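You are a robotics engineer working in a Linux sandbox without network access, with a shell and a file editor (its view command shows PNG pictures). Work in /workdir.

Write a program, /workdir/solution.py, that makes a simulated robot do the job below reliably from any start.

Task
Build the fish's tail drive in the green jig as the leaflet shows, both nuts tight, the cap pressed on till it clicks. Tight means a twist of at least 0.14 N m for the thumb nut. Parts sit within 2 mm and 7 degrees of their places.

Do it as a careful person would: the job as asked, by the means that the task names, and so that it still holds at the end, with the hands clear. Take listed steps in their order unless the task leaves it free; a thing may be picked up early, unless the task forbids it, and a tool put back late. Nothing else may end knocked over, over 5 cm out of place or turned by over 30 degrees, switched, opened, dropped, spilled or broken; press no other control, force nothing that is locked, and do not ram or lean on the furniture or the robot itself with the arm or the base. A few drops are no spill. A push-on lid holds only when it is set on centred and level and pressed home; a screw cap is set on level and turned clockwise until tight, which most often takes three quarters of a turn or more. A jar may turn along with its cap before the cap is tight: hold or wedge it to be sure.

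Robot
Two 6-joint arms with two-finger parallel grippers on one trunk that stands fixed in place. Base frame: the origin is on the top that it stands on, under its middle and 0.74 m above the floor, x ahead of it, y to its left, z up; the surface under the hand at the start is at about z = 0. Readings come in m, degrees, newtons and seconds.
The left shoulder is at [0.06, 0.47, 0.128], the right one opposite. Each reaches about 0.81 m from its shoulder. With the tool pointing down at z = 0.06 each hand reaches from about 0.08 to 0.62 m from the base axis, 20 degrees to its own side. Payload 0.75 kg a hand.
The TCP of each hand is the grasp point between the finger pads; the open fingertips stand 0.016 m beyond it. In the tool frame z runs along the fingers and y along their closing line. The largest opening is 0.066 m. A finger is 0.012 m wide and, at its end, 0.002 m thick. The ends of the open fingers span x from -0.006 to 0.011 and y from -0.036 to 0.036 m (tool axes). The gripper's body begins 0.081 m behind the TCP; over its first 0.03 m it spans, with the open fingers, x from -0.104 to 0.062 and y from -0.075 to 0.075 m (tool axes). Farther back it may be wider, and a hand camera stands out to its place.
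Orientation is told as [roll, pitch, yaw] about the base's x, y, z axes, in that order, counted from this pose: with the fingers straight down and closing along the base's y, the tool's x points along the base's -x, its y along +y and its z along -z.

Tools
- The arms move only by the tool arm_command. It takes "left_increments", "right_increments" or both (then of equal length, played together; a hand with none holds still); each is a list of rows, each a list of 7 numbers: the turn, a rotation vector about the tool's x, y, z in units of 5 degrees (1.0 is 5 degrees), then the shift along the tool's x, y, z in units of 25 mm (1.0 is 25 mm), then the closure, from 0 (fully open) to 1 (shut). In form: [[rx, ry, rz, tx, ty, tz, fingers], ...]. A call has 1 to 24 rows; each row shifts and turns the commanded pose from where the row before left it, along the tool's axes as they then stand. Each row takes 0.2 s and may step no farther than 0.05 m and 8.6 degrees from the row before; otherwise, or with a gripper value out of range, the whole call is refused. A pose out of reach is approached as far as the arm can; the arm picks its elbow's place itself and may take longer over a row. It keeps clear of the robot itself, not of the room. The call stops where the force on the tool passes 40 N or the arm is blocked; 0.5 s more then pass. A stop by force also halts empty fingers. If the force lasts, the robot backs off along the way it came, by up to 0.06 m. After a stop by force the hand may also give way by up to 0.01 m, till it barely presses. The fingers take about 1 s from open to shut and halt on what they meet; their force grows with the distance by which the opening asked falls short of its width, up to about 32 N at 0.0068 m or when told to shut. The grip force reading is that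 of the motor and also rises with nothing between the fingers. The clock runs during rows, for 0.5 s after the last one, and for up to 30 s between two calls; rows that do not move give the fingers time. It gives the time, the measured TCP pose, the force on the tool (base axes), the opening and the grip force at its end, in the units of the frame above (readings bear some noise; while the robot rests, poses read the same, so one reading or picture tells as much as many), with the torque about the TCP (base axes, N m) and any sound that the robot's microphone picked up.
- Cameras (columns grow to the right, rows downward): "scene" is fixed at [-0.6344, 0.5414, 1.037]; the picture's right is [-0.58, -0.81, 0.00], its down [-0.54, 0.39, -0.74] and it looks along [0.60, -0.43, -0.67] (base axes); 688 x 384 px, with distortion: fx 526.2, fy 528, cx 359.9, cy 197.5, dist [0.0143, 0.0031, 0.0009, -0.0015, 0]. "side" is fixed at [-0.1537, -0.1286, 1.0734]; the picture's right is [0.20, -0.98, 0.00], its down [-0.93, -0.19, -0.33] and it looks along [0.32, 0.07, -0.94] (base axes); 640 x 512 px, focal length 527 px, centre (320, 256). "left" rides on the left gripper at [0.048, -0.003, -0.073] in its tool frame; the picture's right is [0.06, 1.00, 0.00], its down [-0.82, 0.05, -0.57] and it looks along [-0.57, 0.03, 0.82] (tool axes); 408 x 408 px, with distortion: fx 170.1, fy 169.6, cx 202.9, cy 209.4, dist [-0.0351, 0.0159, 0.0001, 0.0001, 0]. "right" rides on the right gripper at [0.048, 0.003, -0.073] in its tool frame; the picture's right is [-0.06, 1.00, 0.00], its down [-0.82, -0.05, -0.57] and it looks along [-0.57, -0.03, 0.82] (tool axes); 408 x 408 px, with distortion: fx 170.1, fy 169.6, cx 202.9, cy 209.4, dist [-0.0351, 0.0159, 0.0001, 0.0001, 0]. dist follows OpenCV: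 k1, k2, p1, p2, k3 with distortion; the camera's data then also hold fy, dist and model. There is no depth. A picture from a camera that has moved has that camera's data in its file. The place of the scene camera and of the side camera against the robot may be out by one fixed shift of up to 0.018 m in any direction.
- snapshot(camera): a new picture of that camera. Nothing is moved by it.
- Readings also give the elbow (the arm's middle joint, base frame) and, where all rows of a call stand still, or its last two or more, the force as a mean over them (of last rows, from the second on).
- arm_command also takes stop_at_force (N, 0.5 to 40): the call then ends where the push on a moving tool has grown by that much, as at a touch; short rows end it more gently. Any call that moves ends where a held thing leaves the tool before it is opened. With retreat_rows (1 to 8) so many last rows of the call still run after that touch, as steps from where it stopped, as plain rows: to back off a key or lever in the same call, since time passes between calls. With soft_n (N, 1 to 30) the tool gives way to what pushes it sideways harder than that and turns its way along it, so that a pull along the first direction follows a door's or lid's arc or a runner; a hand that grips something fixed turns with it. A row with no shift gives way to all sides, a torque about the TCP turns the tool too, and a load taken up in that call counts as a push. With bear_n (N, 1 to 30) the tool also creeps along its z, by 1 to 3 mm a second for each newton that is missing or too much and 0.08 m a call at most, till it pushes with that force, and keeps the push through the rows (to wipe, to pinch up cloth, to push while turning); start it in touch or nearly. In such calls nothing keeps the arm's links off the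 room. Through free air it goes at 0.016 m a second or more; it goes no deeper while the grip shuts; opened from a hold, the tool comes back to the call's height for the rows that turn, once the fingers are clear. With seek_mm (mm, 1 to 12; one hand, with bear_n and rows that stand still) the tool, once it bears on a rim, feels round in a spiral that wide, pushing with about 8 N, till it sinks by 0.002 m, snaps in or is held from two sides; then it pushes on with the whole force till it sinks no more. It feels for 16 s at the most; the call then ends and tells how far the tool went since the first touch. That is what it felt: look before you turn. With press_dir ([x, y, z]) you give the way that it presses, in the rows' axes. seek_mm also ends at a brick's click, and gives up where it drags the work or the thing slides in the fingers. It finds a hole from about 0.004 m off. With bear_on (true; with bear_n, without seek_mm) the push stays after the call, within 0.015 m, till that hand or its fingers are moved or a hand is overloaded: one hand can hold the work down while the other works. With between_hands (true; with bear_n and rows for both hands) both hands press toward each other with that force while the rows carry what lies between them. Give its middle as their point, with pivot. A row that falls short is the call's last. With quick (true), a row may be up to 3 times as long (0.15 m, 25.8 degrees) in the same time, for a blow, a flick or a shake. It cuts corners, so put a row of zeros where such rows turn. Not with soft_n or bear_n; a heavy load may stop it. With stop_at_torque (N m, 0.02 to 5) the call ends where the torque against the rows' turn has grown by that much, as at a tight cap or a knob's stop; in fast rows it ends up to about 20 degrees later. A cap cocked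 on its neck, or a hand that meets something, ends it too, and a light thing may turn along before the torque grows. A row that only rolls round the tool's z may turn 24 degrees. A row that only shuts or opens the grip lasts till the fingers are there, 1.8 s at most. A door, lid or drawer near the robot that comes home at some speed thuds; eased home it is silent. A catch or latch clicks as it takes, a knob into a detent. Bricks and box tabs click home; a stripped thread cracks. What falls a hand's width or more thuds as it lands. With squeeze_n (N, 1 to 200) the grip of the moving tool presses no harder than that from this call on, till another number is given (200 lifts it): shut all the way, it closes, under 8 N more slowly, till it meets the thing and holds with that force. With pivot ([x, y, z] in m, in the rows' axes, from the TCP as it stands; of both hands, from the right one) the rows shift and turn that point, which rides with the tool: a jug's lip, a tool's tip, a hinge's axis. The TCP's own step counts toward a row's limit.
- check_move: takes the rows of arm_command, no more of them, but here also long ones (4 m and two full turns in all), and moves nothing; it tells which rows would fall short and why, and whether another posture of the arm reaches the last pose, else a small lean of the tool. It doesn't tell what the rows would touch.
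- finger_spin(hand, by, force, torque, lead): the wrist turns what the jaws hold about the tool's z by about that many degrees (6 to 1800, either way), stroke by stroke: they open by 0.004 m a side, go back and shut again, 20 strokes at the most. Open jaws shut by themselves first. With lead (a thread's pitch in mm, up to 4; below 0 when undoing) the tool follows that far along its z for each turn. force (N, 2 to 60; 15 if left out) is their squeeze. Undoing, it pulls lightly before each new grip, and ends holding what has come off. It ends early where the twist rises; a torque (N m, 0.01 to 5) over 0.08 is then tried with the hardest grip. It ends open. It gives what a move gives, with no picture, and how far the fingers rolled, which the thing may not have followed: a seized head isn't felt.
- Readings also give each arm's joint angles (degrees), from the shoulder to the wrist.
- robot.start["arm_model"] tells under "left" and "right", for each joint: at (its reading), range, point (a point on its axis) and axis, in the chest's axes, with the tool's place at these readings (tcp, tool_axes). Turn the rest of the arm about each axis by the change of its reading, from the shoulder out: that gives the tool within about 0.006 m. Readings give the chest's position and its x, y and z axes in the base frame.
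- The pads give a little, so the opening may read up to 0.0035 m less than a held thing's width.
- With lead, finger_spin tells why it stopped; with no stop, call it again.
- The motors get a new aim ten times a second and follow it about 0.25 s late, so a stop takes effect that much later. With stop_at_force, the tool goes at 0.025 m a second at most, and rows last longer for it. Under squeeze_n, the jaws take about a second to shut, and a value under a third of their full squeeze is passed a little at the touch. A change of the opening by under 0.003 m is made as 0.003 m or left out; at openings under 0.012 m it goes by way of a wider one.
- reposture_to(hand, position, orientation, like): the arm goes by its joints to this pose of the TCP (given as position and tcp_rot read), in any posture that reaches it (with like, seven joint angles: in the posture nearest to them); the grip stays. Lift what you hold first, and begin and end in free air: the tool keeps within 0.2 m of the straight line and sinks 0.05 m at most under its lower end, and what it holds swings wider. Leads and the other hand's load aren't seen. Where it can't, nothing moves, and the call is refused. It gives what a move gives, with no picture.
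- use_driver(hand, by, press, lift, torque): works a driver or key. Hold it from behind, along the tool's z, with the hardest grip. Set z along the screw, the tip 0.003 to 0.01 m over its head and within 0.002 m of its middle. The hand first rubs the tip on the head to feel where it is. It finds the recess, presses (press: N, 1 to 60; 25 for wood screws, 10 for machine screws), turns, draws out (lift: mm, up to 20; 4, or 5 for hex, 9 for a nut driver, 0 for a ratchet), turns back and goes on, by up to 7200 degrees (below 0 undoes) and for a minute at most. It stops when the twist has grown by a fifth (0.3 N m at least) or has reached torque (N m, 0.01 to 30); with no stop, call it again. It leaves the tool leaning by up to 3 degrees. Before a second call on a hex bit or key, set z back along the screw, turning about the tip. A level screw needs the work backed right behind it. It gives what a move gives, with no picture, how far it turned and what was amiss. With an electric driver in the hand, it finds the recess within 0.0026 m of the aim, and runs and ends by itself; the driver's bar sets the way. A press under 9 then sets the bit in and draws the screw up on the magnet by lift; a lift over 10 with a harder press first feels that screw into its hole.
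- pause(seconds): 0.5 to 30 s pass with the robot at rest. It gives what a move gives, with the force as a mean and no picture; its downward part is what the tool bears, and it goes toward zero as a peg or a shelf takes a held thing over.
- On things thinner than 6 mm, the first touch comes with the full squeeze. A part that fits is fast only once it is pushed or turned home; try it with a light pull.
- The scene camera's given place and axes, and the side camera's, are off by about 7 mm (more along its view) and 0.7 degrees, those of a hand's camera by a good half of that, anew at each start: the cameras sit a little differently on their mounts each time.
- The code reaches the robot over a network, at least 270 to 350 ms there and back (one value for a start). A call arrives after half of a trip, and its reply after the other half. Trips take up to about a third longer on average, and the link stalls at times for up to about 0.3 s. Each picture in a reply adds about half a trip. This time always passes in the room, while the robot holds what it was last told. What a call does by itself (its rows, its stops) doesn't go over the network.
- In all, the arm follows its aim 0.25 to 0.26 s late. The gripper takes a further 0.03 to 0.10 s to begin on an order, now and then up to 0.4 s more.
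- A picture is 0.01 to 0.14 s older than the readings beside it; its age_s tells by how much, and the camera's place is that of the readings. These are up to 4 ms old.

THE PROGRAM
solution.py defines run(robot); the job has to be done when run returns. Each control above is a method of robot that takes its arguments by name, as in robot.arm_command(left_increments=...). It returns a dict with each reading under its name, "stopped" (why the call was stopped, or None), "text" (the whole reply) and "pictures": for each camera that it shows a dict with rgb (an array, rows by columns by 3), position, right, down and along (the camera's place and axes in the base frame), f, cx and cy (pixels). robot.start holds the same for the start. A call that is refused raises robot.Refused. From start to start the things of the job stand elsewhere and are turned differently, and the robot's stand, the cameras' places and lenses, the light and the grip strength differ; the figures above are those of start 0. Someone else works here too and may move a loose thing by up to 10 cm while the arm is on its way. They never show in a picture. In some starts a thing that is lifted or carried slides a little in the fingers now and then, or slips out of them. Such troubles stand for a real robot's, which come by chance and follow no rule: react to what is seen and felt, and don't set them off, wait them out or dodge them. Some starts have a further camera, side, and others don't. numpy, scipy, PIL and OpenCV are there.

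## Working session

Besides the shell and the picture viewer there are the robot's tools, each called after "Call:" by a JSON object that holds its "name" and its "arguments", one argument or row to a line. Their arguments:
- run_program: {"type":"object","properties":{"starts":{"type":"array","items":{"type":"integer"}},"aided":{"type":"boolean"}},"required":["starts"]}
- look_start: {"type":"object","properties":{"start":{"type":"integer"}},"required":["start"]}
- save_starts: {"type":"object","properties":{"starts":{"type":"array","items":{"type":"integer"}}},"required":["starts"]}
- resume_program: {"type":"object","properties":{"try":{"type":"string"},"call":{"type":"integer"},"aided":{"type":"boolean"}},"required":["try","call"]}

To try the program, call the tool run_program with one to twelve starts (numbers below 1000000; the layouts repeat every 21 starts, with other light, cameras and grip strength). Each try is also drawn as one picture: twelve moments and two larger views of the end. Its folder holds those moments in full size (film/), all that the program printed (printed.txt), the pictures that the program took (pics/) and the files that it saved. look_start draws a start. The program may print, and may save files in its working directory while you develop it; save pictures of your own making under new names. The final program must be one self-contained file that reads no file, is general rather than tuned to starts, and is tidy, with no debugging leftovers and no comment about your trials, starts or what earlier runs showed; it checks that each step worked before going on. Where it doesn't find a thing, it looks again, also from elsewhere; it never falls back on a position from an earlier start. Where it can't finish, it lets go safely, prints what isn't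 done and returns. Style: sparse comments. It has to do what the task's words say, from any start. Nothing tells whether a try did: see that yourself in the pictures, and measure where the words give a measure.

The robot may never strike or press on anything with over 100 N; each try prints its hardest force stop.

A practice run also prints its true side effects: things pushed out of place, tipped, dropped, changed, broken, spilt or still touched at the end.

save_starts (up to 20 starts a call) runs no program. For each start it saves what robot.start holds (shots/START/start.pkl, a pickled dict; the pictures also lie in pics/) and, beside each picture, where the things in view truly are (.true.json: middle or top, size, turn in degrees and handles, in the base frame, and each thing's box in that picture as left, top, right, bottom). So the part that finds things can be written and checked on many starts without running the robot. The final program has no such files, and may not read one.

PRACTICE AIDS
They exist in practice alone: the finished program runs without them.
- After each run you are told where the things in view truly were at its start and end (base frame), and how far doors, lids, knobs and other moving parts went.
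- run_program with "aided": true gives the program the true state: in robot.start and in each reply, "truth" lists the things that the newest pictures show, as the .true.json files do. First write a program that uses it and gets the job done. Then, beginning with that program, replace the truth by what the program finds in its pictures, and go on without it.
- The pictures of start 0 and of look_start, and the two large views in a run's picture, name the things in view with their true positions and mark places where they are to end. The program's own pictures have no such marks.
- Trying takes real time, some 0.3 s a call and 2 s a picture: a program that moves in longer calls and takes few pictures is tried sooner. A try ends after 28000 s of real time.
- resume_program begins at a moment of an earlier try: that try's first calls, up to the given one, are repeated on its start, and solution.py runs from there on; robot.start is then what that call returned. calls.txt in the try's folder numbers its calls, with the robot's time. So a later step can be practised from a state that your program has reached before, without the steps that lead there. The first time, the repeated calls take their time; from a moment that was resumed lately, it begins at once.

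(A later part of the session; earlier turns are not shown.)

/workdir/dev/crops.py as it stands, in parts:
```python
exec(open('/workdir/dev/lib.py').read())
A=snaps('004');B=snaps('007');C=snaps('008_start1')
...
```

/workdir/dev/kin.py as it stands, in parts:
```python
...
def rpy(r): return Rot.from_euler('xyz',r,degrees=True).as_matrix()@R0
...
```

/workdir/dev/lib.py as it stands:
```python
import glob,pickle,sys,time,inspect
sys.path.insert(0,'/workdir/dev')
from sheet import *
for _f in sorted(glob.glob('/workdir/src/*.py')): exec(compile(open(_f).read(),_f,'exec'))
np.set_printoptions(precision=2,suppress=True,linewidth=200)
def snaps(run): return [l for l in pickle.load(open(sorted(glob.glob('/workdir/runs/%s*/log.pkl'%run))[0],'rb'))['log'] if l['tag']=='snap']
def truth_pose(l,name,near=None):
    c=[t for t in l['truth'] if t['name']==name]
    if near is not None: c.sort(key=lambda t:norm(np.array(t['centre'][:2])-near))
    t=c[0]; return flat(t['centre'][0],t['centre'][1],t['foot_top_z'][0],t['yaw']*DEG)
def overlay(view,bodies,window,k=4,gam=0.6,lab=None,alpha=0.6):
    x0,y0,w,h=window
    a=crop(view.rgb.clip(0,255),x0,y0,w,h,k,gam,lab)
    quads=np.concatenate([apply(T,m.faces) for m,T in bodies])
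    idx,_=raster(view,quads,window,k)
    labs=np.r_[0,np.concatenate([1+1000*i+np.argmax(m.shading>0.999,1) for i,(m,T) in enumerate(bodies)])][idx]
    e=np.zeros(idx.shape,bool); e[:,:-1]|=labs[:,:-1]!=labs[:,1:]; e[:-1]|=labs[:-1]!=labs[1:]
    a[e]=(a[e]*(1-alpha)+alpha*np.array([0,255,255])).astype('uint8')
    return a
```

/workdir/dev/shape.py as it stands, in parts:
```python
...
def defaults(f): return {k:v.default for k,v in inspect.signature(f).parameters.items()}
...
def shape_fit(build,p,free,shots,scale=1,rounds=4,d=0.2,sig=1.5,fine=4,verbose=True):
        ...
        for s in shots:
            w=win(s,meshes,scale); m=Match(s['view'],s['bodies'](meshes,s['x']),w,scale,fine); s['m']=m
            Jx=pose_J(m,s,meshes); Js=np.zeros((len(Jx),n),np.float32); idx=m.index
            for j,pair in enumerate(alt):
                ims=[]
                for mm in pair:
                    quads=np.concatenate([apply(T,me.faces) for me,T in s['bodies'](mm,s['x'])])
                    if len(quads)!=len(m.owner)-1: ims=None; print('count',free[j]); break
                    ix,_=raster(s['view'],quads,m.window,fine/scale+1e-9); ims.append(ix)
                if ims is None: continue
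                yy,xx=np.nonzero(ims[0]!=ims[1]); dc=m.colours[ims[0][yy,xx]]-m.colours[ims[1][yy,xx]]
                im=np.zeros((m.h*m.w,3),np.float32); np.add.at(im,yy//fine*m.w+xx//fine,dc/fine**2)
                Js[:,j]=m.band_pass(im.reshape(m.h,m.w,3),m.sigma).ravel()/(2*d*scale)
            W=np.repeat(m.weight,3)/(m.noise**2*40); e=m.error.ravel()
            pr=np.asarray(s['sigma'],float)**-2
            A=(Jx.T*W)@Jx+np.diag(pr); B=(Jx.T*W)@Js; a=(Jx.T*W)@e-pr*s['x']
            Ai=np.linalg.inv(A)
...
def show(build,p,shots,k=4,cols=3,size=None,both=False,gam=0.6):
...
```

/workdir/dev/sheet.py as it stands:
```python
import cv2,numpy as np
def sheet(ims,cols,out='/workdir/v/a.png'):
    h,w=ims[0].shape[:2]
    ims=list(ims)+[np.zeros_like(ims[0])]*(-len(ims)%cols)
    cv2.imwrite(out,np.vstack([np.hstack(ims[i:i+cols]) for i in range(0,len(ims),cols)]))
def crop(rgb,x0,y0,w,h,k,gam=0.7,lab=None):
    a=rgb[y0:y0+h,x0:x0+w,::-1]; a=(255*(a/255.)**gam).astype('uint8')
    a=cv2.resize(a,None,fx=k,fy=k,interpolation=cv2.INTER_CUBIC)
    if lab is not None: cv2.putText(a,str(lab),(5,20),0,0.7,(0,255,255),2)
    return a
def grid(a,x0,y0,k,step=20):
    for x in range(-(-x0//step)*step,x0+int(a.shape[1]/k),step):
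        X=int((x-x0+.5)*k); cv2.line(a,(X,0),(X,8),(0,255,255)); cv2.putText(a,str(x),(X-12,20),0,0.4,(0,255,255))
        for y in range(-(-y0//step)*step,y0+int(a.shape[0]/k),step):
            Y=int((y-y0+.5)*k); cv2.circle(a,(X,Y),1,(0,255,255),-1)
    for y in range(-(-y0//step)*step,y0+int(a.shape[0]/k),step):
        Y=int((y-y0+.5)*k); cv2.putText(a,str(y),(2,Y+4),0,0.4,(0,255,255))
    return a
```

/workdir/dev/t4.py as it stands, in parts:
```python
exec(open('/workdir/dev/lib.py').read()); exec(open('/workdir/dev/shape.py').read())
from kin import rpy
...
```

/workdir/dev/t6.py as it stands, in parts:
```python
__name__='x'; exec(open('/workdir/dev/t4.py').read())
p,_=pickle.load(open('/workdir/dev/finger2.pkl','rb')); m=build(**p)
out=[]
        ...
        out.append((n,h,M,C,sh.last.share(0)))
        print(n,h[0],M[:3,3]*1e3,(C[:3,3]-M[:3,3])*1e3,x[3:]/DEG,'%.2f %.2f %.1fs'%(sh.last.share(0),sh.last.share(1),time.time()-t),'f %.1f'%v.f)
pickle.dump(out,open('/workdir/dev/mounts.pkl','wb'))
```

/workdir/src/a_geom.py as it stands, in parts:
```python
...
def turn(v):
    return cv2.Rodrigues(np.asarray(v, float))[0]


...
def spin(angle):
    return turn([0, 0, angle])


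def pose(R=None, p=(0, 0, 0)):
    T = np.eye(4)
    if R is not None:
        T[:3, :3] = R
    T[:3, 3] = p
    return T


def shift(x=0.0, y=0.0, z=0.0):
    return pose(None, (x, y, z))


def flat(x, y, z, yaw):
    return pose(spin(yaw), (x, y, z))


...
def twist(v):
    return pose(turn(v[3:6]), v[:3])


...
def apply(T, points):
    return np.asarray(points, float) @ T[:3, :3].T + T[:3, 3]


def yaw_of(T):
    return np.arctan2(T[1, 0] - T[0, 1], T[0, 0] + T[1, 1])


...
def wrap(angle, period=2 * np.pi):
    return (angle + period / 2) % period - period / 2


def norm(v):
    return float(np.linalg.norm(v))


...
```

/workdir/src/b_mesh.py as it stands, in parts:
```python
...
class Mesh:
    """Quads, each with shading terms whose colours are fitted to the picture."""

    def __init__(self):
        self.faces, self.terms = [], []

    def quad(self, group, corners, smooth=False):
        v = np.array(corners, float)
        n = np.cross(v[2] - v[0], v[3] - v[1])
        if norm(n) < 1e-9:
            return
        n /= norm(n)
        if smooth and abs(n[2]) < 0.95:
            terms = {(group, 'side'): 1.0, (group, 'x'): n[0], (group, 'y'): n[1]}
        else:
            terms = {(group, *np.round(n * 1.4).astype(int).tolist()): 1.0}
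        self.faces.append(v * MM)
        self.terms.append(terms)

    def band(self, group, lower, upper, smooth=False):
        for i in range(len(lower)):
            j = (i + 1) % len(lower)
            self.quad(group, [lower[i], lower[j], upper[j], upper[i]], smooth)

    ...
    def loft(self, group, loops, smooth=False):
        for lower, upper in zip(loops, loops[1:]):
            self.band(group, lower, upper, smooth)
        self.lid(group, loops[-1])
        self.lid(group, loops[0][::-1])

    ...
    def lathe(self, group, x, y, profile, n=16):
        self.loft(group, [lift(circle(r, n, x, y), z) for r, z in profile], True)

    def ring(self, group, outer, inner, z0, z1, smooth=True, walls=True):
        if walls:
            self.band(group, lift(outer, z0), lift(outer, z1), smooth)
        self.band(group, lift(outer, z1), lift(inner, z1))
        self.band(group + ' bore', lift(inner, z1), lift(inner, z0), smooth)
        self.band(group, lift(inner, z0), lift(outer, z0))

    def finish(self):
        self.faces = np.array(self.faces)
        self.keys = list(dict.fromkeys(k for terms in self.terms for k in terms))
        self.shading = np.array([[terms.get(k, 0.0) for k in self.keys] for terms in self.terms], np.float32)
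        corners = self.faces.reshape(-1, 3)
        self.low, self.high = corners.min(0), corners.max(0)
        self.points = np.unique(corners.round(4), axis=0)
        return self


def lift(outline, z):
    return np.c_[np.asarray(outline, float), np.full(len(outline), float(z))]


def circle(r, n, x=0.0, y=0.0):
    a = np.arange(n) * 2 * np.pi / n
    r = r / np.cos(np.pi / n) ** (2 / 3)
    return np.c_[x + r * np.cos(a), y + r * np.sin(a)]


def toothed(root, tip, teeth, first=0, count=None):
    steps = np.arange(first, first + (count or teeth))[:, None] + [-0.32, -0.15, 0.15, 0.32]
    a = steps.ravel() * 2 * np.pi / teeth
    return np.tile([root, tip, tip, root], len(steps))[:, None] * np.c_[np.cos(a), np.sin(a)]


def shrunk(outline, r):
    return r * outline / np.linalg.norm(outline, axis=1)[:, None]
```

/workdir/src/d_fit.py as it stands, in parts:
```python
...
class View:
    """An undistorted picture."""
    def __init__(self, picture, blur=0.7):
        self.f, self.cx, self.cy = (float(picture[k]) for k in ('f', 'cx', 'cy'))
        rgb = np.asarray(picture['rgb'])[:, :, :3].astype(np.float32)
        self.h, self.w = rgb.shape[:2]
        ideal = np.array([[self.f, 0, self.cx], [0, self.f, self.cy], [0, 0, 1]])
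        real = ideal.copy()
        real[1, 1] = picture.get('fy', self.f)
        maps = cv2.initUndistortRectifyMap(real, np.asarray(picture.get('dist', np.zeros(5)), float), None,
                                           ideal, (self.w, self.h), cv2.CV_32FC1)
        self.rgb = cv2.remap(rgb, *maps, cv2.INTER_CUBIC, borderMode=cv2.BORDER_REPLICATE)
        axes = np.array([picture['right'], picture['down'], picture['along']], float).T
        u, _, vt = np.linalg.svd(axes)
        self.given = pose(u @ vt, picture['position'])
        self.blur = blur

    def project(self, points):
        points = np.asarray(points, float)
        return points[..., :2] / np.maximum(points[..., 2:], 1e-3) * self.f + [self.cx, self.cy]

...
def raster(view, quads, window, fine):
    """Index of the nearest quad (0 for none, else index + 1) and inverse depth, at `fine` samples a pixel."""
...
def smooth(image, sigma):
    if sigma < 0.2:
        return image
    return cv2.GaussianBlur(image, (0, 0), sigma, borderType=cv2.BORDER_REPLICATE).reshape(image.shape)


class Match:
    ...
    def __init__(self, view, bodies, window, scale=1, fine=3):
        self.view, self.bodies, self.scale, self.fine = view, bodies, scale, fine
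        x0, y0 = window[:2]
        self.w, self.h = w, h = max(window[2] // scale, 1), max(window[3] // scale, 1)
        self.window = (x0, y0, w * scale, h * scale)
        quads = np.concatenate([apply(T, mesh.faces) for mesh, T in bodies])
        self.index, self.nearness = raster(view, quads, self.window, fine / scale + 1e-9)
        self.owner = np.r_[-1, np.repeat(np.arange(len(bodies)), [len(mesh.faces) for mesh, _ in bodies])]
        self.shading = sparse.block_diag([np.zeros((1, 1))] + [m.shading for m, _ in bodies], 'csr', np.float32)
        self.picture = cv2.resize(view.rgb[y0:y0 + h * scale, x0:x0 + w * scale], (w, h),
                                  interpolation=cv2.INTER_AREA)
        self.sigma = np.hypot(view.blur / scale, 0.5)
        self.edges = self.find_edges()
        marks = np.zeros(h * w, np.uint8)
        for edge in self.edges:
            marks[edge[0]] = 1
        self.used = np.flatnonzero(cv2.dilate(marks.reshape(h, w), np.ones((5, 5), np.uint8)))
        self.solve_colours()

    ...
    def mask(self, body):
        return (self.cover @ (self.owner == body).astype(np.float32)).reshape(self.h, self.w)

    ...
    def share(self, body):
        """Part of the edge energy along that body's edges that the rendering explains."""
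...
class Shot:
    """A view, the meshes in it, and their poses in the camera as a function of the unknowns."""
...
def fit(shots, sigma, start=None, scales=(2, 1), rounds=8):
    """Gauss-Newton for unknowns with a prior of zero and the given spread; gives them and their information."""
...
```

View /workdir/v/a.png

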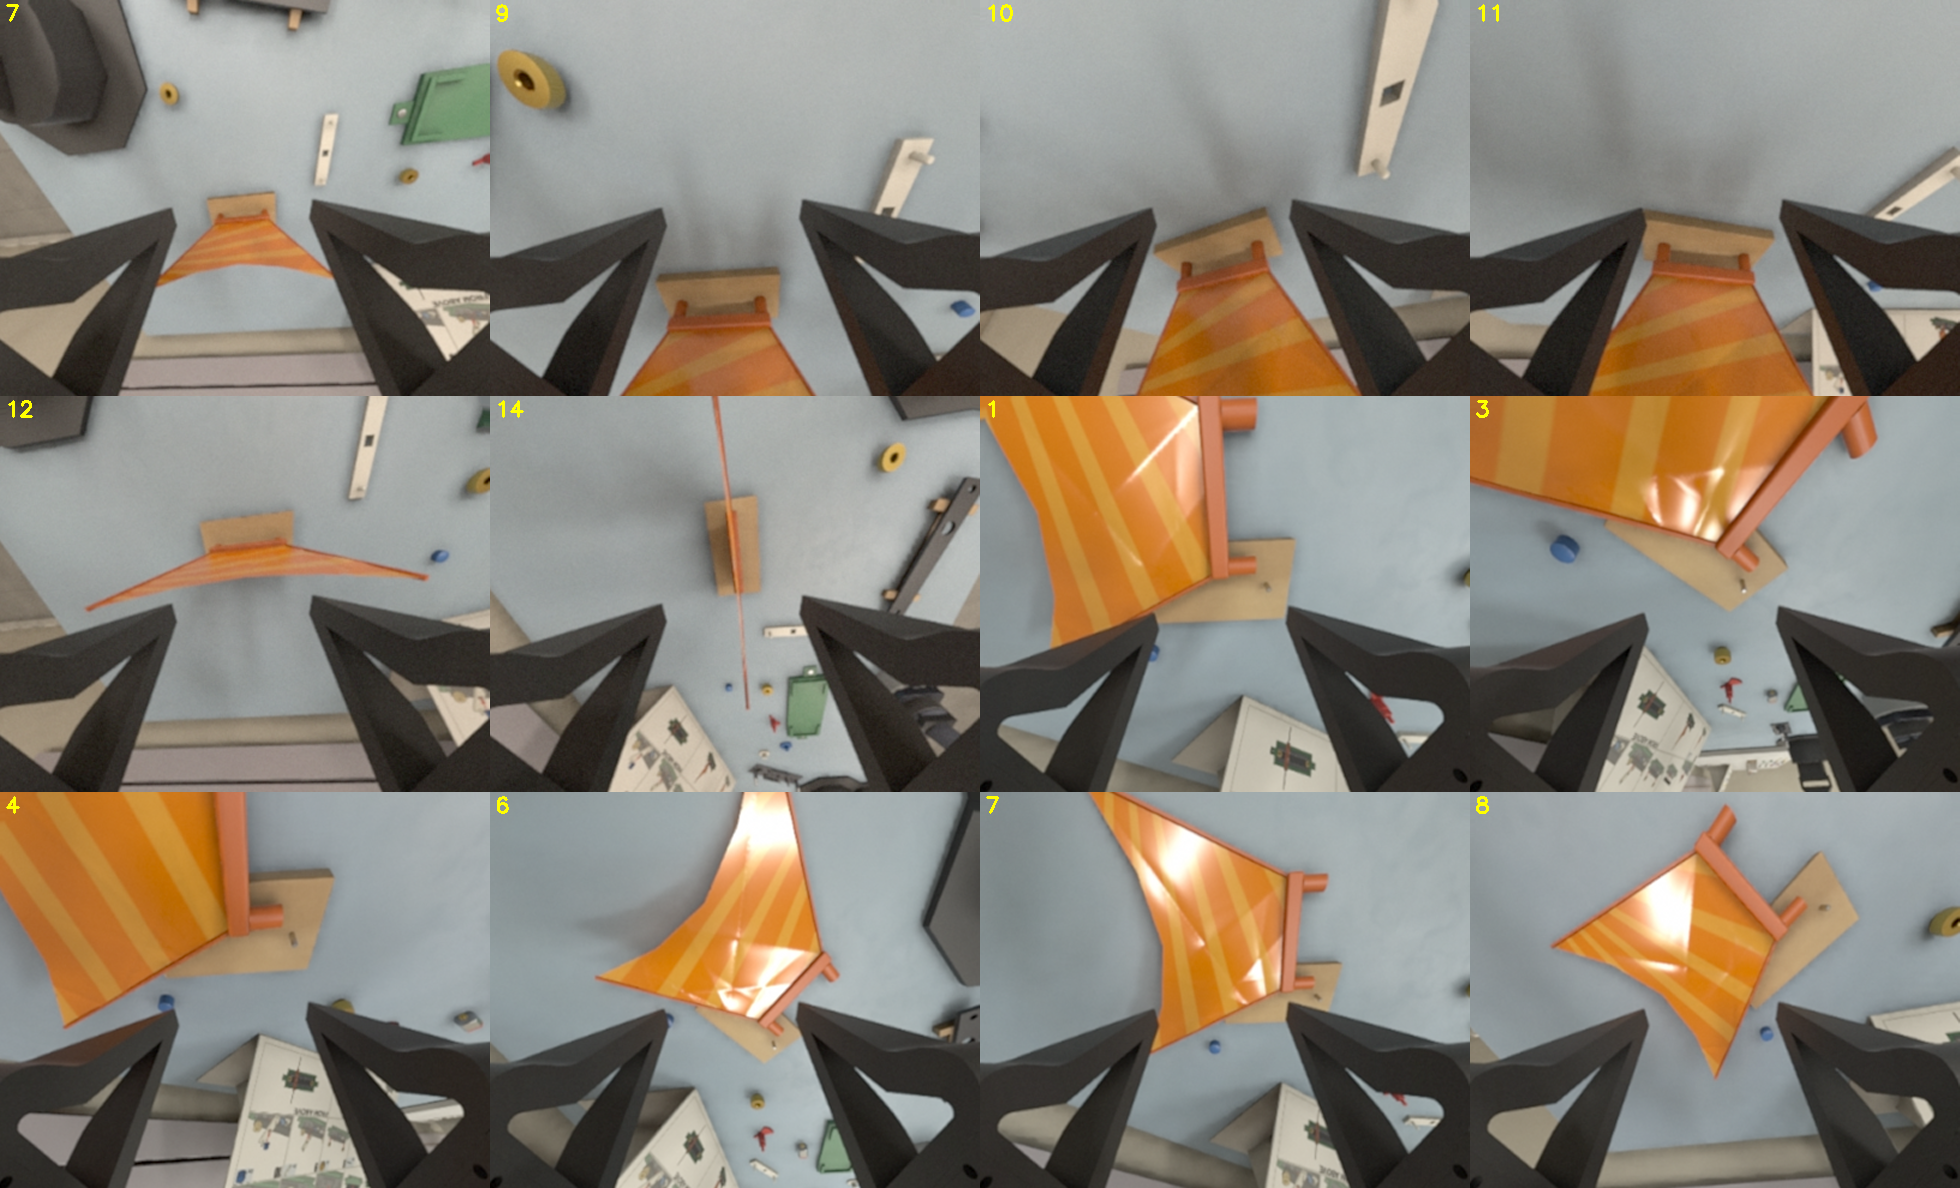

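```bash
cd /workdir; python - <<'E'
import re
s=open('src/b_mesh.py').read()
s=s.replace('''    def __init__(self):
        self.faces, self.terms = [], []
''','''    def __init__(self, paint):
        self.paint = paint
        self.faces, self.terms, self.paints = [], [], []
''').replace('''        self.terms.append(terms)
''','''        self.terms.append(terms)
        self.paints.append(self.paint)
''').replace('''    def finish(self):
        self.faces = np.array(self.faces)
''','''    def pierced(self, group, length, width, height, holes):
        """A bar along x; each hole is (x, outline about that x)."""
        rim = [(-length / 2, -width / 2), (length / 2, -width / 2), (length / 2, width / 2), (-length / 2, width / 2)]
        self.band(group, lift(rim, 0), lift(rim, height))
        cuts = [-length / 2]
        for x, outline in holes:
            half = np.abs(outline).max() + 0.5
            cell = outline / np.abs(outline).max(1)[:, None] * [half, width / 2]
            self.ring(group, cell + [x, 0], outline + [x, 0], 0, height, len(outline) > 4, False)
            cuts += [x - half, x + half]
        cuts.append(length / 2)
        for x0, x1 in zip(cuts[::2], cuts[1::2]):
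            self.quad(group, lift([(x0, -width / 2), (x1, -width / 2), (x1, width / 2), (x0, width / 2)], height))

    def finish(self):
        self.faces, self.paints = np.array(self.faces), np.array(self.paints)
''').replace('''        corners = self.faces.reshape(-1, 3)
''','''        _, first, group = np.unique(self.shading, axis=0, return_index=True, return_inverse=True)
        self.alike = first[group.ravel()]
        corners = self.faces.reshape(-1, 3)
''')
open('src/b_mesh.py','w').write(s)
s=open('src/d_fit.py').read()
s=s.replace('''        self.index, self.nearness = raster(view, quads, self.window, fine / scale + 1e-9)
''','''        index, self.nearness = raster(view, quads, self.window, fine / scale + 1e-9)
        starts = np.cumsum([1] + [len(mesh.faces) for mesh, _ in bodies])
        self.alike = np.concatenate([[0]] + [mesh.alike + k for (mesh, _), k in zip(bodies, starts)]).astype(np.int32)
        self.index = self.alike[index]
''')
open('src/d_fit.py','w').write(s)
s=open('dev/shape.py').read()
s=s.replace("ims.append(ix)","ims.append(m.alike[ix])")
open('dev/shape.py','w').write(s)
exec(open('/workdir/dev/lib.py').read())
p,Ms=pickle.load(open('/workdir/dev/finger2.pkl','rb'))
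Z=[p['z0'],p['z1'],-41.5,-45,-48.5,-52,-55,p['z7'],-82]
c=np.array([48.6,0,-71]); R=turn([0,-0.46*DEG,0])
f=lambda x,z: (R@(np.array([x,0,z])-c)+c-[0.6,0,2.3])[[0,2]]
for i,z in enumerate(Z):
    print(f(p['f%d'%i],z),f(p['b%d'%i],p['zb'] if i==0 else z),'%.2f %.2f'%(p['y0']+p['a']/70*(16-z),p['o%d'%i]))
E
```

```text
[ 9.69 15.27] [-0.28 15.41] -0.18 1.59
[ 20.35 -39.37] [-20.36 -39.7 ] 5.44 25.95
[ 24.65 -43.99] [-22.08 -44.36] 5.91 24.30
[ 28.56 -47.46] [-23.38 -47.87] 6.27 24.85
[ 28.83 -50.95] [-24.65 -51.38] 6.63 25.45
[ 28.02 -54.46] [-24.64 -54.88] 6.99 25.59
[ 25.72 -57.48] [-22.42 -57.86] 7.30 24.50
[ 20.63 -59.72] [-17.4  -60.02] 7.52 24.84
[ 16.67 -84.55] [-23.35 -84.87] 10.07 24.61
```

```bash
cd /workdir; cat > src/c_parts.py <<'E'


def finger_mesh(side):
    # height, front edge, back edge, inner face, outer face
    levels = [(-84.6, 16.7, -23.3, 10.1, 25.0), (-59.9, 20.7, -17.4, 7.55, 25.0), (-57.7, 25.7, -22.4, 7.3, 25.0),
              (-54.6, 28.0, -24.6, 7.0, 25.6), (-51.1, 28.8, -24.6, 6.63, 25.5), (-47.5, 28.55, -23.4, 6.27, 24.9),
              (-44.0, 24.65, -22.0, 5.9, 24.3), (-39.4, 20.35, -20.25, 5.44, 25.95), (15.3, 9.69, -0.3, -0.18, 1.59)]
    loops = [lift([(front, side * inner), (front, side * outer), (back, side * outer), (back, side * inner)][::side], z)
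             for z, front, back, inner, outer in levels]
    m = Mesh('black')
    for i, (lower, upper) in enumerate(zip(loops, loops[1:])):
        for k in range(4):
            m.quad('inner' if k == 3 else f'rim {i}', [lower[k], lower[(k + 1) % 4], upper[(k + 1) % 4], upper[k]])
    m.lid('tip', loops[-1])
    return m.finish()


FINGERS = [finger_mesh(1), finger_mesh(-1)]
E
cat > src/e_search.py <<'E'


# ---------------------------------------------------------------- search by colour

# Limits of warmth, greenness and lightness against the table; each rises over its first and falls over its last pair.
PAINTS = {
    'green': ((-0.3, -0.2, 0.25, 0.4), (0.08, 0.2, 8, 9), (-9, -8, 8, 9)),
    'grey': ((0.04, 0.1, 0.26, 0.36), (-0.14, -0.1, 0.02, 0.05), (-2.0, -1.6, -0.15, 0.0)),
    'black': ((-0.2, -0.1, 0.3, 0.45), (-0.15, -0.1, 0.06, 0.1), (-9, -8, -0.75, -0.4)),
    'white': ((0.1, 0.2, 0.4, 0.5), (-0.08, -0.05, 0.06, 0.09), (-0.9, -0.45, 8, 9)),
    'steel': ((0.02, 0.08, 0.35, 0.5), (-0.14, -0.1, 0.04, 0.08), (-1.6, -1.2, 8, 9)),
    'red': ((0.2, 0.45, 8, 9), (-9, -8, -0.22, -0.1), (-9, -8, 8, 9)),
    'blue': ((-9, -8, -0.35, -0.12), (-9, -8, 0.03, 0.08), (-9, -8, 8, 9)),
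    'brass': ((0.25, 0.55, 8, 9), (0.06, 0.14, 8, 9), (-9, -8, 8, 9)),
    'wood': ((0.3, 0.5, 1.0, 1.25), (-0.07, -0.02, 0.09, 0.14), (-9, -8, 8, 9)),
    'orange': ((0.65, 0.95, 8, 9), (-0.3, -0.22, 8, 9), (-9, -8, 8, 9)),
}
GLOSSY = ('steel', 'brass', 'orange')


def tones(rgb):
    r, g, b = np.moveaxis(np.log(np.maximum(rgb, 0) + 8), -1, 0)
    return np.stack([r - b, g - (r + b) / 2, g], -1)


def table_tone(views):
    """The commonest pale tone on the working area."""
    samples = []
    for view in views:
        v, u = np.mgrid[4:view.h:4, 4:view.w:4].reshape(2, -1)
        rays = np.c_[(u - view.cx) / view.f, (v - view.cy) / view.f, np.ones(len(u))] @ view.pose[:3, :3].T
        spot = view.pose[:3, 3] - rays * view.pose[2, 3] / np.minimum(rays[:, 2:], -1e-3)
        tone = tones(smooth(view.rgb, 1.5)[v, u])
        samples.append(tone[(np.abs(spot[:, 0] - 0.18) < 0.18) & (np.abs(spot[:, 1]) < 0.42)
                            & (tone[:, 2] > 4.1) & (tone[:, 0] < 0.12) & (np.abs(tone[:, 1] - 0.03) < 0.08)])
    samples = np.concatenate(samples)
    middle = np.median(samples, 0)
    for _ in range(3):
        middle = np.median(samples[np.abs(samples[:, 0] - middle[0]) < 0.04], 0)
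    return middle


def paint_map(view, paint):
    if paint not in view.maps:
        tone = tones(smooth(view.rgb, 0.6)) - view.table
        found = np.prod([np.interp(tone[..., i], limits, (0, 1, 1, 0)) for i, limits in enumerate(PAINTS[paint])], 0)
        if paint in GLOSSY:
            found = np.maximum(found, (view.rgb[..., 0] > 238) & (tone[..., 2] > 0.2))
        view.maps[paint] = found.astype(np.float32)
    return view.maps[paint]


class Plan:
    """A view turned to look straight down, so that a level at the given height is true to scale."""

    def __init__(self, view, centre, height, reach, step):
        self.step, self.height, self.size = step, height, int(2 * reach / step) + 1
        self.corner = np.array([centre[0] - reach, centre[1] + reach])
        eye = view.pose[:3, 3]
        self.camera = inv(pose(np.diag([1.0, -1.0, -1.0]), eye))
        self.f = (eye[2] - height) / step
        self.cx, self.cy = (eye[0] - self.corner[0]) / step, (self.corner[1] - eye[1]) / step
        v, u = np.mgrid[:self.size, :self.size]
        local = apply(inv(view.pose), self.place(u, v))
        self.lookup = np.where(local[..., 2:] > 0.01, view.project(local), -9).clip(-9, 9999).astype(np.float32)
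        self.view, self.maps = view, {}
        self.valid = self.warp(view.free)

    def place(self, u, v):
        return np.stack([self.corner[0] + u * self.step, self.corner[1] - v * self.step, 0 * u + self.height], -1)

    def warp(self, image):
        return cv2.remap(image, self.lookup, None, cv2.INTER_LINEAR)

    def paint(self, paint):
        if paint not in self.maps:
            self.maps[paint] = self.warp(paint_map(self.view, paint) * self.view.free)
        return self.maps[paint]

    def score(self, mesh, T, reach):
        """Best likeness of the mesh's coloured outline when slid by up to reach, and the pose there."""
        local = apply(self.camera @ T, mesh.points)
        uv = local[:, :2] / np.maximum(local[:, 2:], 0.02) * self.f + [self.cx, self.cy]
        n = int(reach / self.step) + 1
        (x0, y0), (x1, y1) = np.maximum(uv.min(0) - 4, n).astype(int), np.minimum(uv.max(0) + 5, self.size - n).astype(int)
        if min(x1 - x0, y1 - y0) < 4:
            return -1.0, T
        index, _ = raster(self, apply(self.camera @ T, mesh.faces), (x0, y0, x1 - x0, y1 - y0), 1)
        cut = np.s_[y0 - n:y1 + n, x0 - n:x1 + n]
        total = weights = 0
        for paint in np.unique(mesh.paints):
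            inside = np.r_[False, mesh.paints == paint][index].astype(np.float32)
            if paint not in PAINTS or inside.sum() < 3:
                continue
            around = cv2.dilate(inside, np.ones((7, 7), np.uint8)) - inside
            (a, seen_a), (b, seen_b) = ([cv2.matchTemplate(image[cut], mask, cv2.TM_CCORR) / (mask.sum() + 1e-3)
                                         for image in (self.paint(paint), self.valid)] for mask in (inside, around))
            weight = inside.sum() ** 0.25
            total = total + weight * (a / np.maximum(seen_a, 0.7) - b / np.maximum(seen_b, 0.3))
            weights += weight
        if not weights:
            return -1.0, T
        _, best, _, (u, v) = cv2.minMaxLoc(total / weights)
        return best, shift((u - n) * self.step, (n - v) * self.step) @ T


def search(view, mesh, guess, reach, sweep):
    """Slides the mesh within reach and turns it within the sweep; gives (score, pose) of its best few places."""
    size = norm(mesh.high[:2] - mesh.low[:2])
    step = max(size / 70, 0.6 * norm(view.pose[:3, 3] - guess[:3, 3]) / view.f)
    points = apply(guess, mesh.points)
    height = np.median(points[:, 2]) if size < 0.06 else points[:, 2].min() + 0.005
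    eye = view.pose[:3, 3]
    shadow = eye + (points - eye) * (eye[2] - height) / np.maximum(eye[2] - points[:, 2:], 0.03)
    span = min(np.linalg.norm(shadow[:, :2] - guess[:2, 3], axis=1).max() * 1.3, 0.35)
    plan = Plan(view, guess[:2, 3], height, span + 2 * reach + 8 * step, step)
    count = int(np.ceil(sweep / (12 * DEG)))
    turns = (np.arange(count) - (count - 1) / 2) * sweep / count if count else [0.0]
    tried = sorted((plan.score(mesh, guess @ flat(0, 0, 0, a), reach) for a in turns), key=lambda t: -t[0])
    found = []
    for score, T in tried:
        if len(found) < 2 and all(abs(wrap(yaw_of(T) - yaw_of(other))) > 40 * DEG for _, other in found):
            for angle in (6 * DEG, 3 * DEG, 1.5 * DEG) if count else (0.0,):
                score, T = max((plan.score(mesh, T @ flat(0, 0, 0, a), 4 * step) for a in {0.0, angle, -angle}),
                               key=lambda t: t[0])
            found.append((score, T))
    return sorted(found, key=lambda t: -t[0])
E
python - <<'E'
s=open('/workdir/src/d_fit.py').read()
s=s.replace("""        self.blur = blur
""","""        self.blur, self.maps = blur, {}
""")
open('/workdir/src/d_fit.py','w').write(s)
E
cat > dev/models0.py <<'E'
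# parametric models for offline measurement
def jig_mesh(L=90,W=37,H=6,wx=80.6,wy=26.6,t=5,wh=11,wl=56,tl=112,tw=12,th=3,sx=102,sr=4.5,sh=4.5):
    m=Mesh('green')
    m.box('plate',-L,L,-W,W,0,H)
    for s in (-1,1):
        m.box('wall%d'%s,s*wx,s*(wx+t),-wy-t,wy+t,H,wh)
        for k in (-1,1): m.box('wall%d'%s,s*wl,s*wx,k*wy,k*(wy+t),H,wh)
        m.box('tab%d'%s,s*L,s*tl,-tw,tw,0,th)
    m.paint='none'
    for s in (-1,1): m.lathe('screw%d'%s,s*sx,0,[(sr,th),(sr,sh)])
    return m.finish()
def chassis_mesh(L=80,W=26,H=3,rl=30,rt=3,rh=12,px=71,pr=6,ph=27,sr=3,sh=47,c1=-12,c2=7,c3=34,p1r=1.6,p1h=12,b2r=3.5,b2h=10,p2h=19,b3r=3.8,b3h=16,p3h=25,
                 qx=46,qy=9,qr=1.7,qh=20,m0=-59,m1=-28,my=10.6,mt=2.5,mh=12,ml=6,mh2=9,gy=4,mh1=9):
    m=Mesh('grey')
    m.box('plate',-L,L,-W,W,0,H)
    for k in (-1,1):
        m.box('rail%d'%k,-rl,rl,k*W,k*(W-rt),H,rh)
        m.lathe('post%d'%k,k*px,0,[(pr,H),(pr,ph)])
        m.lathe('stop',qx,k*qy,[(qr,H),(qr,qh)],12)
        m.box('side',m0,m0+ml,k*my,k*(my+mt),H,mh2)
        m.box('side',m1-ml,m1,k*my,k*(my+mt),H,mh2)
        m.box('front',m1,m1+mt,k*gy,k*(my+mt),H,mh1)
    m.box('back',m0-mt,m0,-my-mt,my+mt,H,mh)
    m.lathe('boss2',c2,0,[(b2r,H),(b2r,b2h)])
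    m.lathe('boss3',c3,0,[(b3r,H),(b3r,b3h)])
    for i,(c,a,b) in enumerate(((c1,H,p1h),(c2,b2h,p2h),(c3,b3h,p3h))):
        m.lathe('pin%d'%i,c,0,[(p1r,a),(p1r,b-0.8),(p1r-0.6,b)],12)
    m.paint='steel'
    for k in (-1,1): m.lathe('stud%d'%k,k*px,0,[(sr,ph),(sr,sh-0.8),(sr-0.8,sh)])
    return m.finish()
def along_x(outline,x,z): return np.c_[np.full(len(outline),float(x)),outline[:,0],outline[:,1]+z]
def motor_mesh(x0=-19.5,x1=-15.5,x2=9.5,x3=13.5,x4=19.5,R=10,h=7.5,Re=9.7,he=7.2,pr=2.9):
    def sec(R,h):
        a=np.arcsin(h/R)*np.array([-1,-1/3,1/3,1]); s=R*np.c_[np.cos(a),np.sin(a)]; return np.r_[s,-s]
    m=Mesh('red'); m.loft('end',[along_x(sec(Re,he),x,7.5) for x in (x0,x1)])
    m.paint='steel'; m.loft('can',[along_x(sec(R,h),x,7.5) for x in (x1,x2)])
    m.loft('shaft',[along_x(circle(1,6),x,7.5) for x in (x2,x3)])
    m.paint='brass'; m.loft('pinion',[along_x(circle(pr,10),x,7.5) for x in (x3,x4)])
    return m.finish()
def gear_mesh(paint,teeth,root,tip,h,top,pr,pt,bore,ph=0.0):
    m=Mesh(paint)
    def wheel(name,o,root,z0,z1,bore):
        m.band(name+' teeth',lift(o,z0),lift(o,z1))
        for k in range(0,len(o),4): m.quad(name,lift(o[k:k+4],z1))
        inner=np.stack([o[0::4],o[3::4]],1).reshape(-1,2)
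        m.band(name,lift(inner,z1),lift(shrunk(inner,bore),z1))
        return shrunk(inner,bore)
    wheel('wheel',toothed(root,tip,teeth),root,0,h,3)
    b=wheel('pinion',toothed(pr,pt,10)@spin(ph*DEG*5)[:2,:2].T,pr,h,top,bore)
    m.band('bore',lift(b,top),lift(b,0),True)
    return m.finish()
def crown_mesh(teeth=28,root=9.8,tip=11.5,h=4,top=16,pr=3.2,pt=4.7,bore=1.8,ph=0.0): return gear_mesh('white',teeth,root,tip,h,top,pr,pt,bore,ph)
def middle_mesh(teeth=32,root=11.8,tip=13.5,h=4,top=15,pr=3.2,pt=4.7,bore=1.8,ph=0.0): return gear_mesh('blue',teeth,root,tip,h,top,pr,pt,bore,ph)
def sector_mesh(root=22,tip=24,pitch=7.2,h=4,hr=5,hh=18,sq=3.2,sh=26,pr=2,top=34,tl=14,tw=2,th=4,ap=0.0):
    m=Mesh('red')
    o=-toothed(root,tip,360/pitch,-4,9)
    loop=np.r_[o,[(ap,0)]]
    m.band('teeth',lift(loop,0),lift(loop,h))
    for k in range(0,len(o),4):
        m.quad('sector',lift(o[k:k+4],h)); m.quad('sector',lift([(ap,0),o[k],o[k+3],o[min(k+4,len(o)-1)]],h))
    m.lathe('hub',0,0,[(hr,0),(hr,hh)])
    m.box('tail',0,tl,-tw,tw,0,th)
    m.box('square',-sq,sq,-sq,sq,hh,sh)
    m.lathe('peg',0,0,[(pr,sh),(pr,top-.6),(pr-.6,top)],12)
    return m.finish()
def nut_mesh(R=9.5,top=16,low=5,cr=6,br=3,ch=0.8):
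    m=Mesh('brass')
    m.lathe('collar',0,0,[(cr,0),(cr,low)])
    m.band('knurl',lift(circle(R,24),low),lift(circle(R,24),top),True)
    m.band('top',lift(circle(R,24),top),lift(circle(br+ch,24),top))
    m.paint='none'
    m.band('sink',lift(circle(br+ch,24),top),lift(circle(br,24),top-ch),True)
    m.band('bore',lift(circle(br,24),top-ch),lift(circle(br,24),0),True)
    return m.finish()
def cap_mesh(R=7,top=13,ch=0.5):
    m=Mesh('blue'); m.lathe('cap',0,0,[(R,0),(R,top-ch),(R-ch,top)],24); return m.finish()
def arm_mesh(L=90,W=16,H=8,sq=3.6,px=36,pr=2,top=22):
    m=Mesh('white'); m.pierced('bar',L,W,H,[(0,sq*np.array([(1,1),(-1,1),(-1,-1),(1,-1.)]))])
    for k in (-1,1): m.lathe('peg%d'%k,k*px,0,[(pr,H),(pr,top-.6),(pr-.6,top)],12)
    return m.finish()
def bridge_mesh(L=160,W=24,H=6,px=71,r=3.7,c=34,R=7):
    m=Mesh('black'); m.pierced('bar',L,W,H,[(-px,circle(r,16)),(c,circle(R,16)),(px,circle(r,16))]); return m.finish()
def rest_mesh(L=57.5,t=10,W=25,H=12,sw=8,sh=11):
    m=Mesh('wood')
    for k in (-1,1): m.box('foot%d'%k,k*L,k*(L-t),-W,W,0,H)
    m.box('spine',t-L,L-t,-sw,sw,0,sh); return m.finish()
def stand_mesh(L=55,W=30,H=12,px=36,pr=1.8,top=24):
    m=Mesh('wood'); m.box('block',-L,L,-W,W,0,H); m.paint='none'
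    for k in (-1,1): m.lathe('pin',k*px,0,[(pr,H),(pr,top)],8)
    return m.finish()
def fin_mesh(L=45,W=6,b0=16,b1=24,px=36,sr=4.5,ax=100,az=165,bx=-100,bz=135,nx=-10,nz=112,fa=42,fb=-42,t=1.0,ux=45,uz=135,vx=-55,vz=122):
    m=Mesh('orange'); m.box('bar',-L,L,-W,W,b0,b1)
    for k in (-1,1): m.lathe('socket%d'%k,k*px,0,[(sr,0),(sr,b0)])
    o=[(0,b1),(fa,b1),(ax,az),(ux,uz),(nx,nz),(vx,vz),(bx,bz),(fb,b1)]
    m.loft('sail',[np.array([(x,y,z) for x,z in o]) for y in (t,-t)])
    return m.finish()
E
cat > dev/data.py <<'E'
exec(open('/workdir/dev/lib.py').read()); exec(open('/workdir/dev/shape.py').read()); exec(open('/workdir/dev/models0.py').read())
from kin import rpy
import os
_m={}
def tool_of(l): h=l['h']; return pose(rpy(l['s'][h+'_tcp_rot']),l['s'][h+'_position'])
def fingers(M,g): return [(FINGERS[0],inv(M)@shift(y=g/2)),(FINGERS[1],inv(M)@shift(y=-g/2))]
def load(run,blur=0.7):
    f='/workdir/dev/cache_%s.pkl'%run
    S=snaps(run); cache=pickle.load(open(f,'rb')) if os.path.exists(f) else {}
    for l in S: l['v']=View(l['pic'],blur); l['v'].pose=l['v'].given
    for h in set(l['h'] for l in S):
        L=[l for l in S if l['h']==h]; M0=inv(tool_of(L[0]))@L[0]['v'].given
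        if h not in cache:
            best=None
            for l in L[:4]:
                sh=Shot(l['v'],FINGERS,lambda x:[T for _,T in fingers(shift(*x[:3])@M0@pose(turn(x[3:])),l['s'][h+'_finger_gap'])],(0,1),(0,130,408,270))
                x,H=fit([sh],[.003,.003,.005]+[.006]*3,None,(16,11,7,4,2,1),10); s=sh.last.share(0)+sh.last.share(1)
                if best is None or s>best[0]: best=(s,x)
            x=best[1]; print(run,h,best); cache[h]=shift(*x[:3])@M0@pose(turn(x[3:]))
        for l in L:
            v=l['v']; l['M']=cache[h]; v.pose=v.given@inv(M0)@cache[h]; l['fingers']=fingers(cache[h],l['s'][h+'_finger_gap'])
            idx,_=raster(v,np.concatenate([apply(T,m.faces) for m,T in l['fingers']]),(0,0,408,408),1)
            v.free=cv2.erode((idx==0).astype(np.float32),np.ones((5,5),np.uint8))
        t=table_tone([l['v'] for l in L])
        for l in L: l['v'].table=t
    pickle.dump(cache,open(f,'wb'))
    return S
def make_shots(L,meshes,guess,sweep=24*DEG,reach=0.02,sigma=(.006,)*3+(.04,.04,.1),scales=(4,2,1),rel=None):
    shots=[]
    for l in L:
        v=l['v']; g=guess(l); sc,T=search(v,meshes[0],g,reach,sweep)[0]
        T0=inv(v.pose)@T; R=rel or [np.eye(4)]*len(meshes)
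        s=dict(view=v,l=l,T0=T0,x=np.zeros(6),sigma=sigma,bodies=lambda m,x,T0=T0,l=l:[(k,T0@twist(x)@r) for k,r in zip(m,R)]+l['fingers'])
        sh=Shot(v,meshes+FINGERS,lambda x:[T for _,T in s['bodies'](meshes,x)])
        s['x'],H=fit([sh],sigma,None,scales); print('%.2f'%sc,(T[:3,3]-g[:3,3])*1e3,'%.1f'%(wrap(yaw_of(T)-yaw_of(g))/DEG),s['x'][:3]*1e3,s['x'][3:]/DEG,'%.2f'%sh.last.share(0))
        shots.append(s)
    return shots
def save(name,p):
    f='/workdir/dev/dims.pkl'; d=pickle.load(open(f,'rb')) if os.path.exists(f) else {}
    d[name]=p; pickle.dump(d,open(f,'wb'))
def dims(name):
    f='/workdir/dev/dims.pkl'; d=pickle.load(open(f,'rb')) if os.path.exists(f) else {}
    return {**defaults(globals()[name+'_mesh']),**d.get(name,{})}
E
cat > dev/f_chassis.py <<'E'
exec(open('/workdir/dev/data.py').read())
L=load('004')[:6]+load('007')[11:16]
p=dims('chassis'); build=lambda **p:[chassis_mesh(**p)]
shots=make_shots(L,build(**p),lambda l:truth_pose(l,'drive chassis'),scales=(8,6,4,2,1))
show(build,p,[shots[i] for i in (3,7,8,10)],3,2,(320,220))
E
export OMP_NUM_THREADS=1 OPENBLAS_NUM_THREADS=1; time python dev/f_chassis.py
```

```text
004 left (1.4376238584518433, array([-0.  ,  0.  , -0.  , -0.  ,  0.01,  0.01]))
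004 right (1.5214799046516418, array([-0., -0.,  0.,  0., -0.,  0.]))
007 left (1.5388579964637756, array([-0.,  0., -0., -0.,  0.,  0.]))
007 right (1.4955599308013916, array([-0.,  0.,  0.,  0., -0.,  0.]))
0.74 [9.61 7.21 0.  ] -4.5 [1.13 0.55 2.18] [-0.77  1.19  0.08] 0.62
0.82 [9.61 7.21 0.  ] -4.5 [-0.49 -0.29  3.07] [-0.55  1.11 -0.12] 0.54
0.81 [7.21 7.21 0.  ] -4.5 [-1.32 -0.37  2.29] [-0.75  2.21 -0.08] 0.52
0.81 [7.21 9.61 0.  ] -4.5 [ 0.4  -0.62  2.1 ] [-1.04  1.41 -0.1 ] 0.49
0.80 [4.81 9.61 0.  ] -4.5 [0.19 0.47 1.64] [-1.23  1.46 -0.03] 0.55
0.82 [4.81 7.21 0.  ] -4.5 [-0.06 -0.76  1.45] [-1.22  1.52 -0.01] 0.58
0.80 [7.21 7.21 0.  ] -4.5 [ 0.27 -1.1   2.55] [-0.87  1.05 -0.19] 0.52
0.72 [12.02  4.81  0.  ] -6.0 [-0.49 -0.83  2.47] [0.04 3.51 2.63] 0.45
0.69 [16.82  9.61  0.  ] -6.0 [ 0.99 -0.76  0.74] [1.86 1.3  1.55] 0.42
0.66 [4.81 4.81 0.  ] -4.5 [-2.59 -0.32 -1.22] [-0.16  2.67 -0.01] 0.45
0.83 [2.4  7.21 0.  ] -4.5 [1.3  0.7  0.94] [ 0.4   0.46 -0.6 ] 0.50
real	0m9.212s
user	0m8.572s
sys	0m0.550s
```

```bash
cd /workdir; cat > dev/f_chassis.py <<'E'
exec(open('/workdir/dev/data.py').read())
L=load('004')[:6]+load('007')[11:16]
p=dims('chassis'); build=lambda **p:[chassis_mesh(**p)]
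shots=make_shots(L,build(**p),lambda l:truth_pose(l,'drive chassis'),scales=(8,6,4,2,1))
free=[k for k in p if k not in('L',)]
p=shape_fit(build,p,free,shots,3,3,d=0.15,fine=4)
p=shape_fit(build,p,free,shots,2,3,d=0.15,fine=4)
p=shape_fit(build,p,free,shots,1,4,fine=3)
save('chassis',p)
show(build,p,[shots[i] for i in (3,7,8,10)],3,2,(320,220))
E
export OMP_NUM_THREADS=1 OPENBLAS_NUM_THREADS=1; time python dev/f_chassis.py | tail -9
```

```text
0 step 0.68 share [0.85 0.81 0.8  0.79 0.77 0.74 0.81 0.76 0.53 0.74 0.72]
1 step 0.60 share [0.86 0.84 0.82 0.8  0.78 0.75 0.82 0.78 0.53 0.75 0.79]
2 step 0.50 share [0.86 0.85 0.82 0.81 0.79 0.76 0.82 0.79 0.53 0.76 0.85]
W=26.18(0.03), H=2.78(0.09), rl=29.66(0.10), rt=3.06(0.03), rh=11.43(0.10), px=70.82(0.06), pr=5.58(0.03), ph=27.85(0.14), sr=2.64(0.03), sh=45.67(0.12), c1=-12.52(0.08), c2=7.47(0.08), c3=34.27(0.08), p1r=1.94(0.03), p1h=14.69(0.16), b2r=4.39(0.09), b2h=10.55(0.25), p2h=22.47(0.25), b3r=4.33(0.08), b3h=17.51(0.29), p3h=27.89(0.17), qx=46.89(0.10), qy=8.37(0.05), qr=1.78(0.06), qh=20.28(0.35), m0=-60.76(0.09), m1=-30.55(0.08), my=10.69(0.05), mt=2.55(0.06), mh=11.02(0.19), ml=5.97(0.10), mh2=10.15(0.14), gy=4.76(0.14), mh1=9.91(0.19)
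0 step 0.28 share [0.73 0.75 0.68 0.67 0.7  0.65 0.65 0.57 0.41 0.6  0.77]
1 step 0.21 share [0.75 0.76 0.69 0.68 0.71 0.66 0.65 0.6  0.41 0.61 0.78]
2 step 0.14 share [0.75 0.76 0.69 0.68 0.71 0.66 0.65 0.6  0.41 0.62 0.78]
3 step 0.32 share [0.75 0.76 0.69 0.68 0.71 0.67 0.65 0.6  0.41 0.62 0.78]
W=26.07(0.01), H=2.52(0.05), rl=29.64(0.05), rt=2.89(0.02), rh=11.09(0.06), px=71.03(0.04), pr=5.58(0.02), ph=27.34(0.09), sr=2.80(0.02), sh=45.24(0.07), c1=-12.53(0.05), c2=7.51(0.04), c3=34.42(0.05), p1r=1.98(0.02), p1h=14.44(0.10), b2r=4.31(0.04), b2h=10.07(0.14), p2h=22.42(0.11), b3r=4.27(0.04), b3h=17.24(0.15), p3h=27.59(0.09), qx=47.34(0.06), qy=8.49(0.04), qr=1.82(0.03), qh=20.85(0.24), m0=-61.01(0.05), m1=-30.67(0.04), my=10.69(0.03), mt=2.57(0.04), mh=10.39(0.11), ml=6.17(0.07), mh2=9.77(0.09), gy=4.76(0.07), mh1=9.96(0.12)
real	0m43.900s
user	0m43.432s
sys	0m0.351s
```

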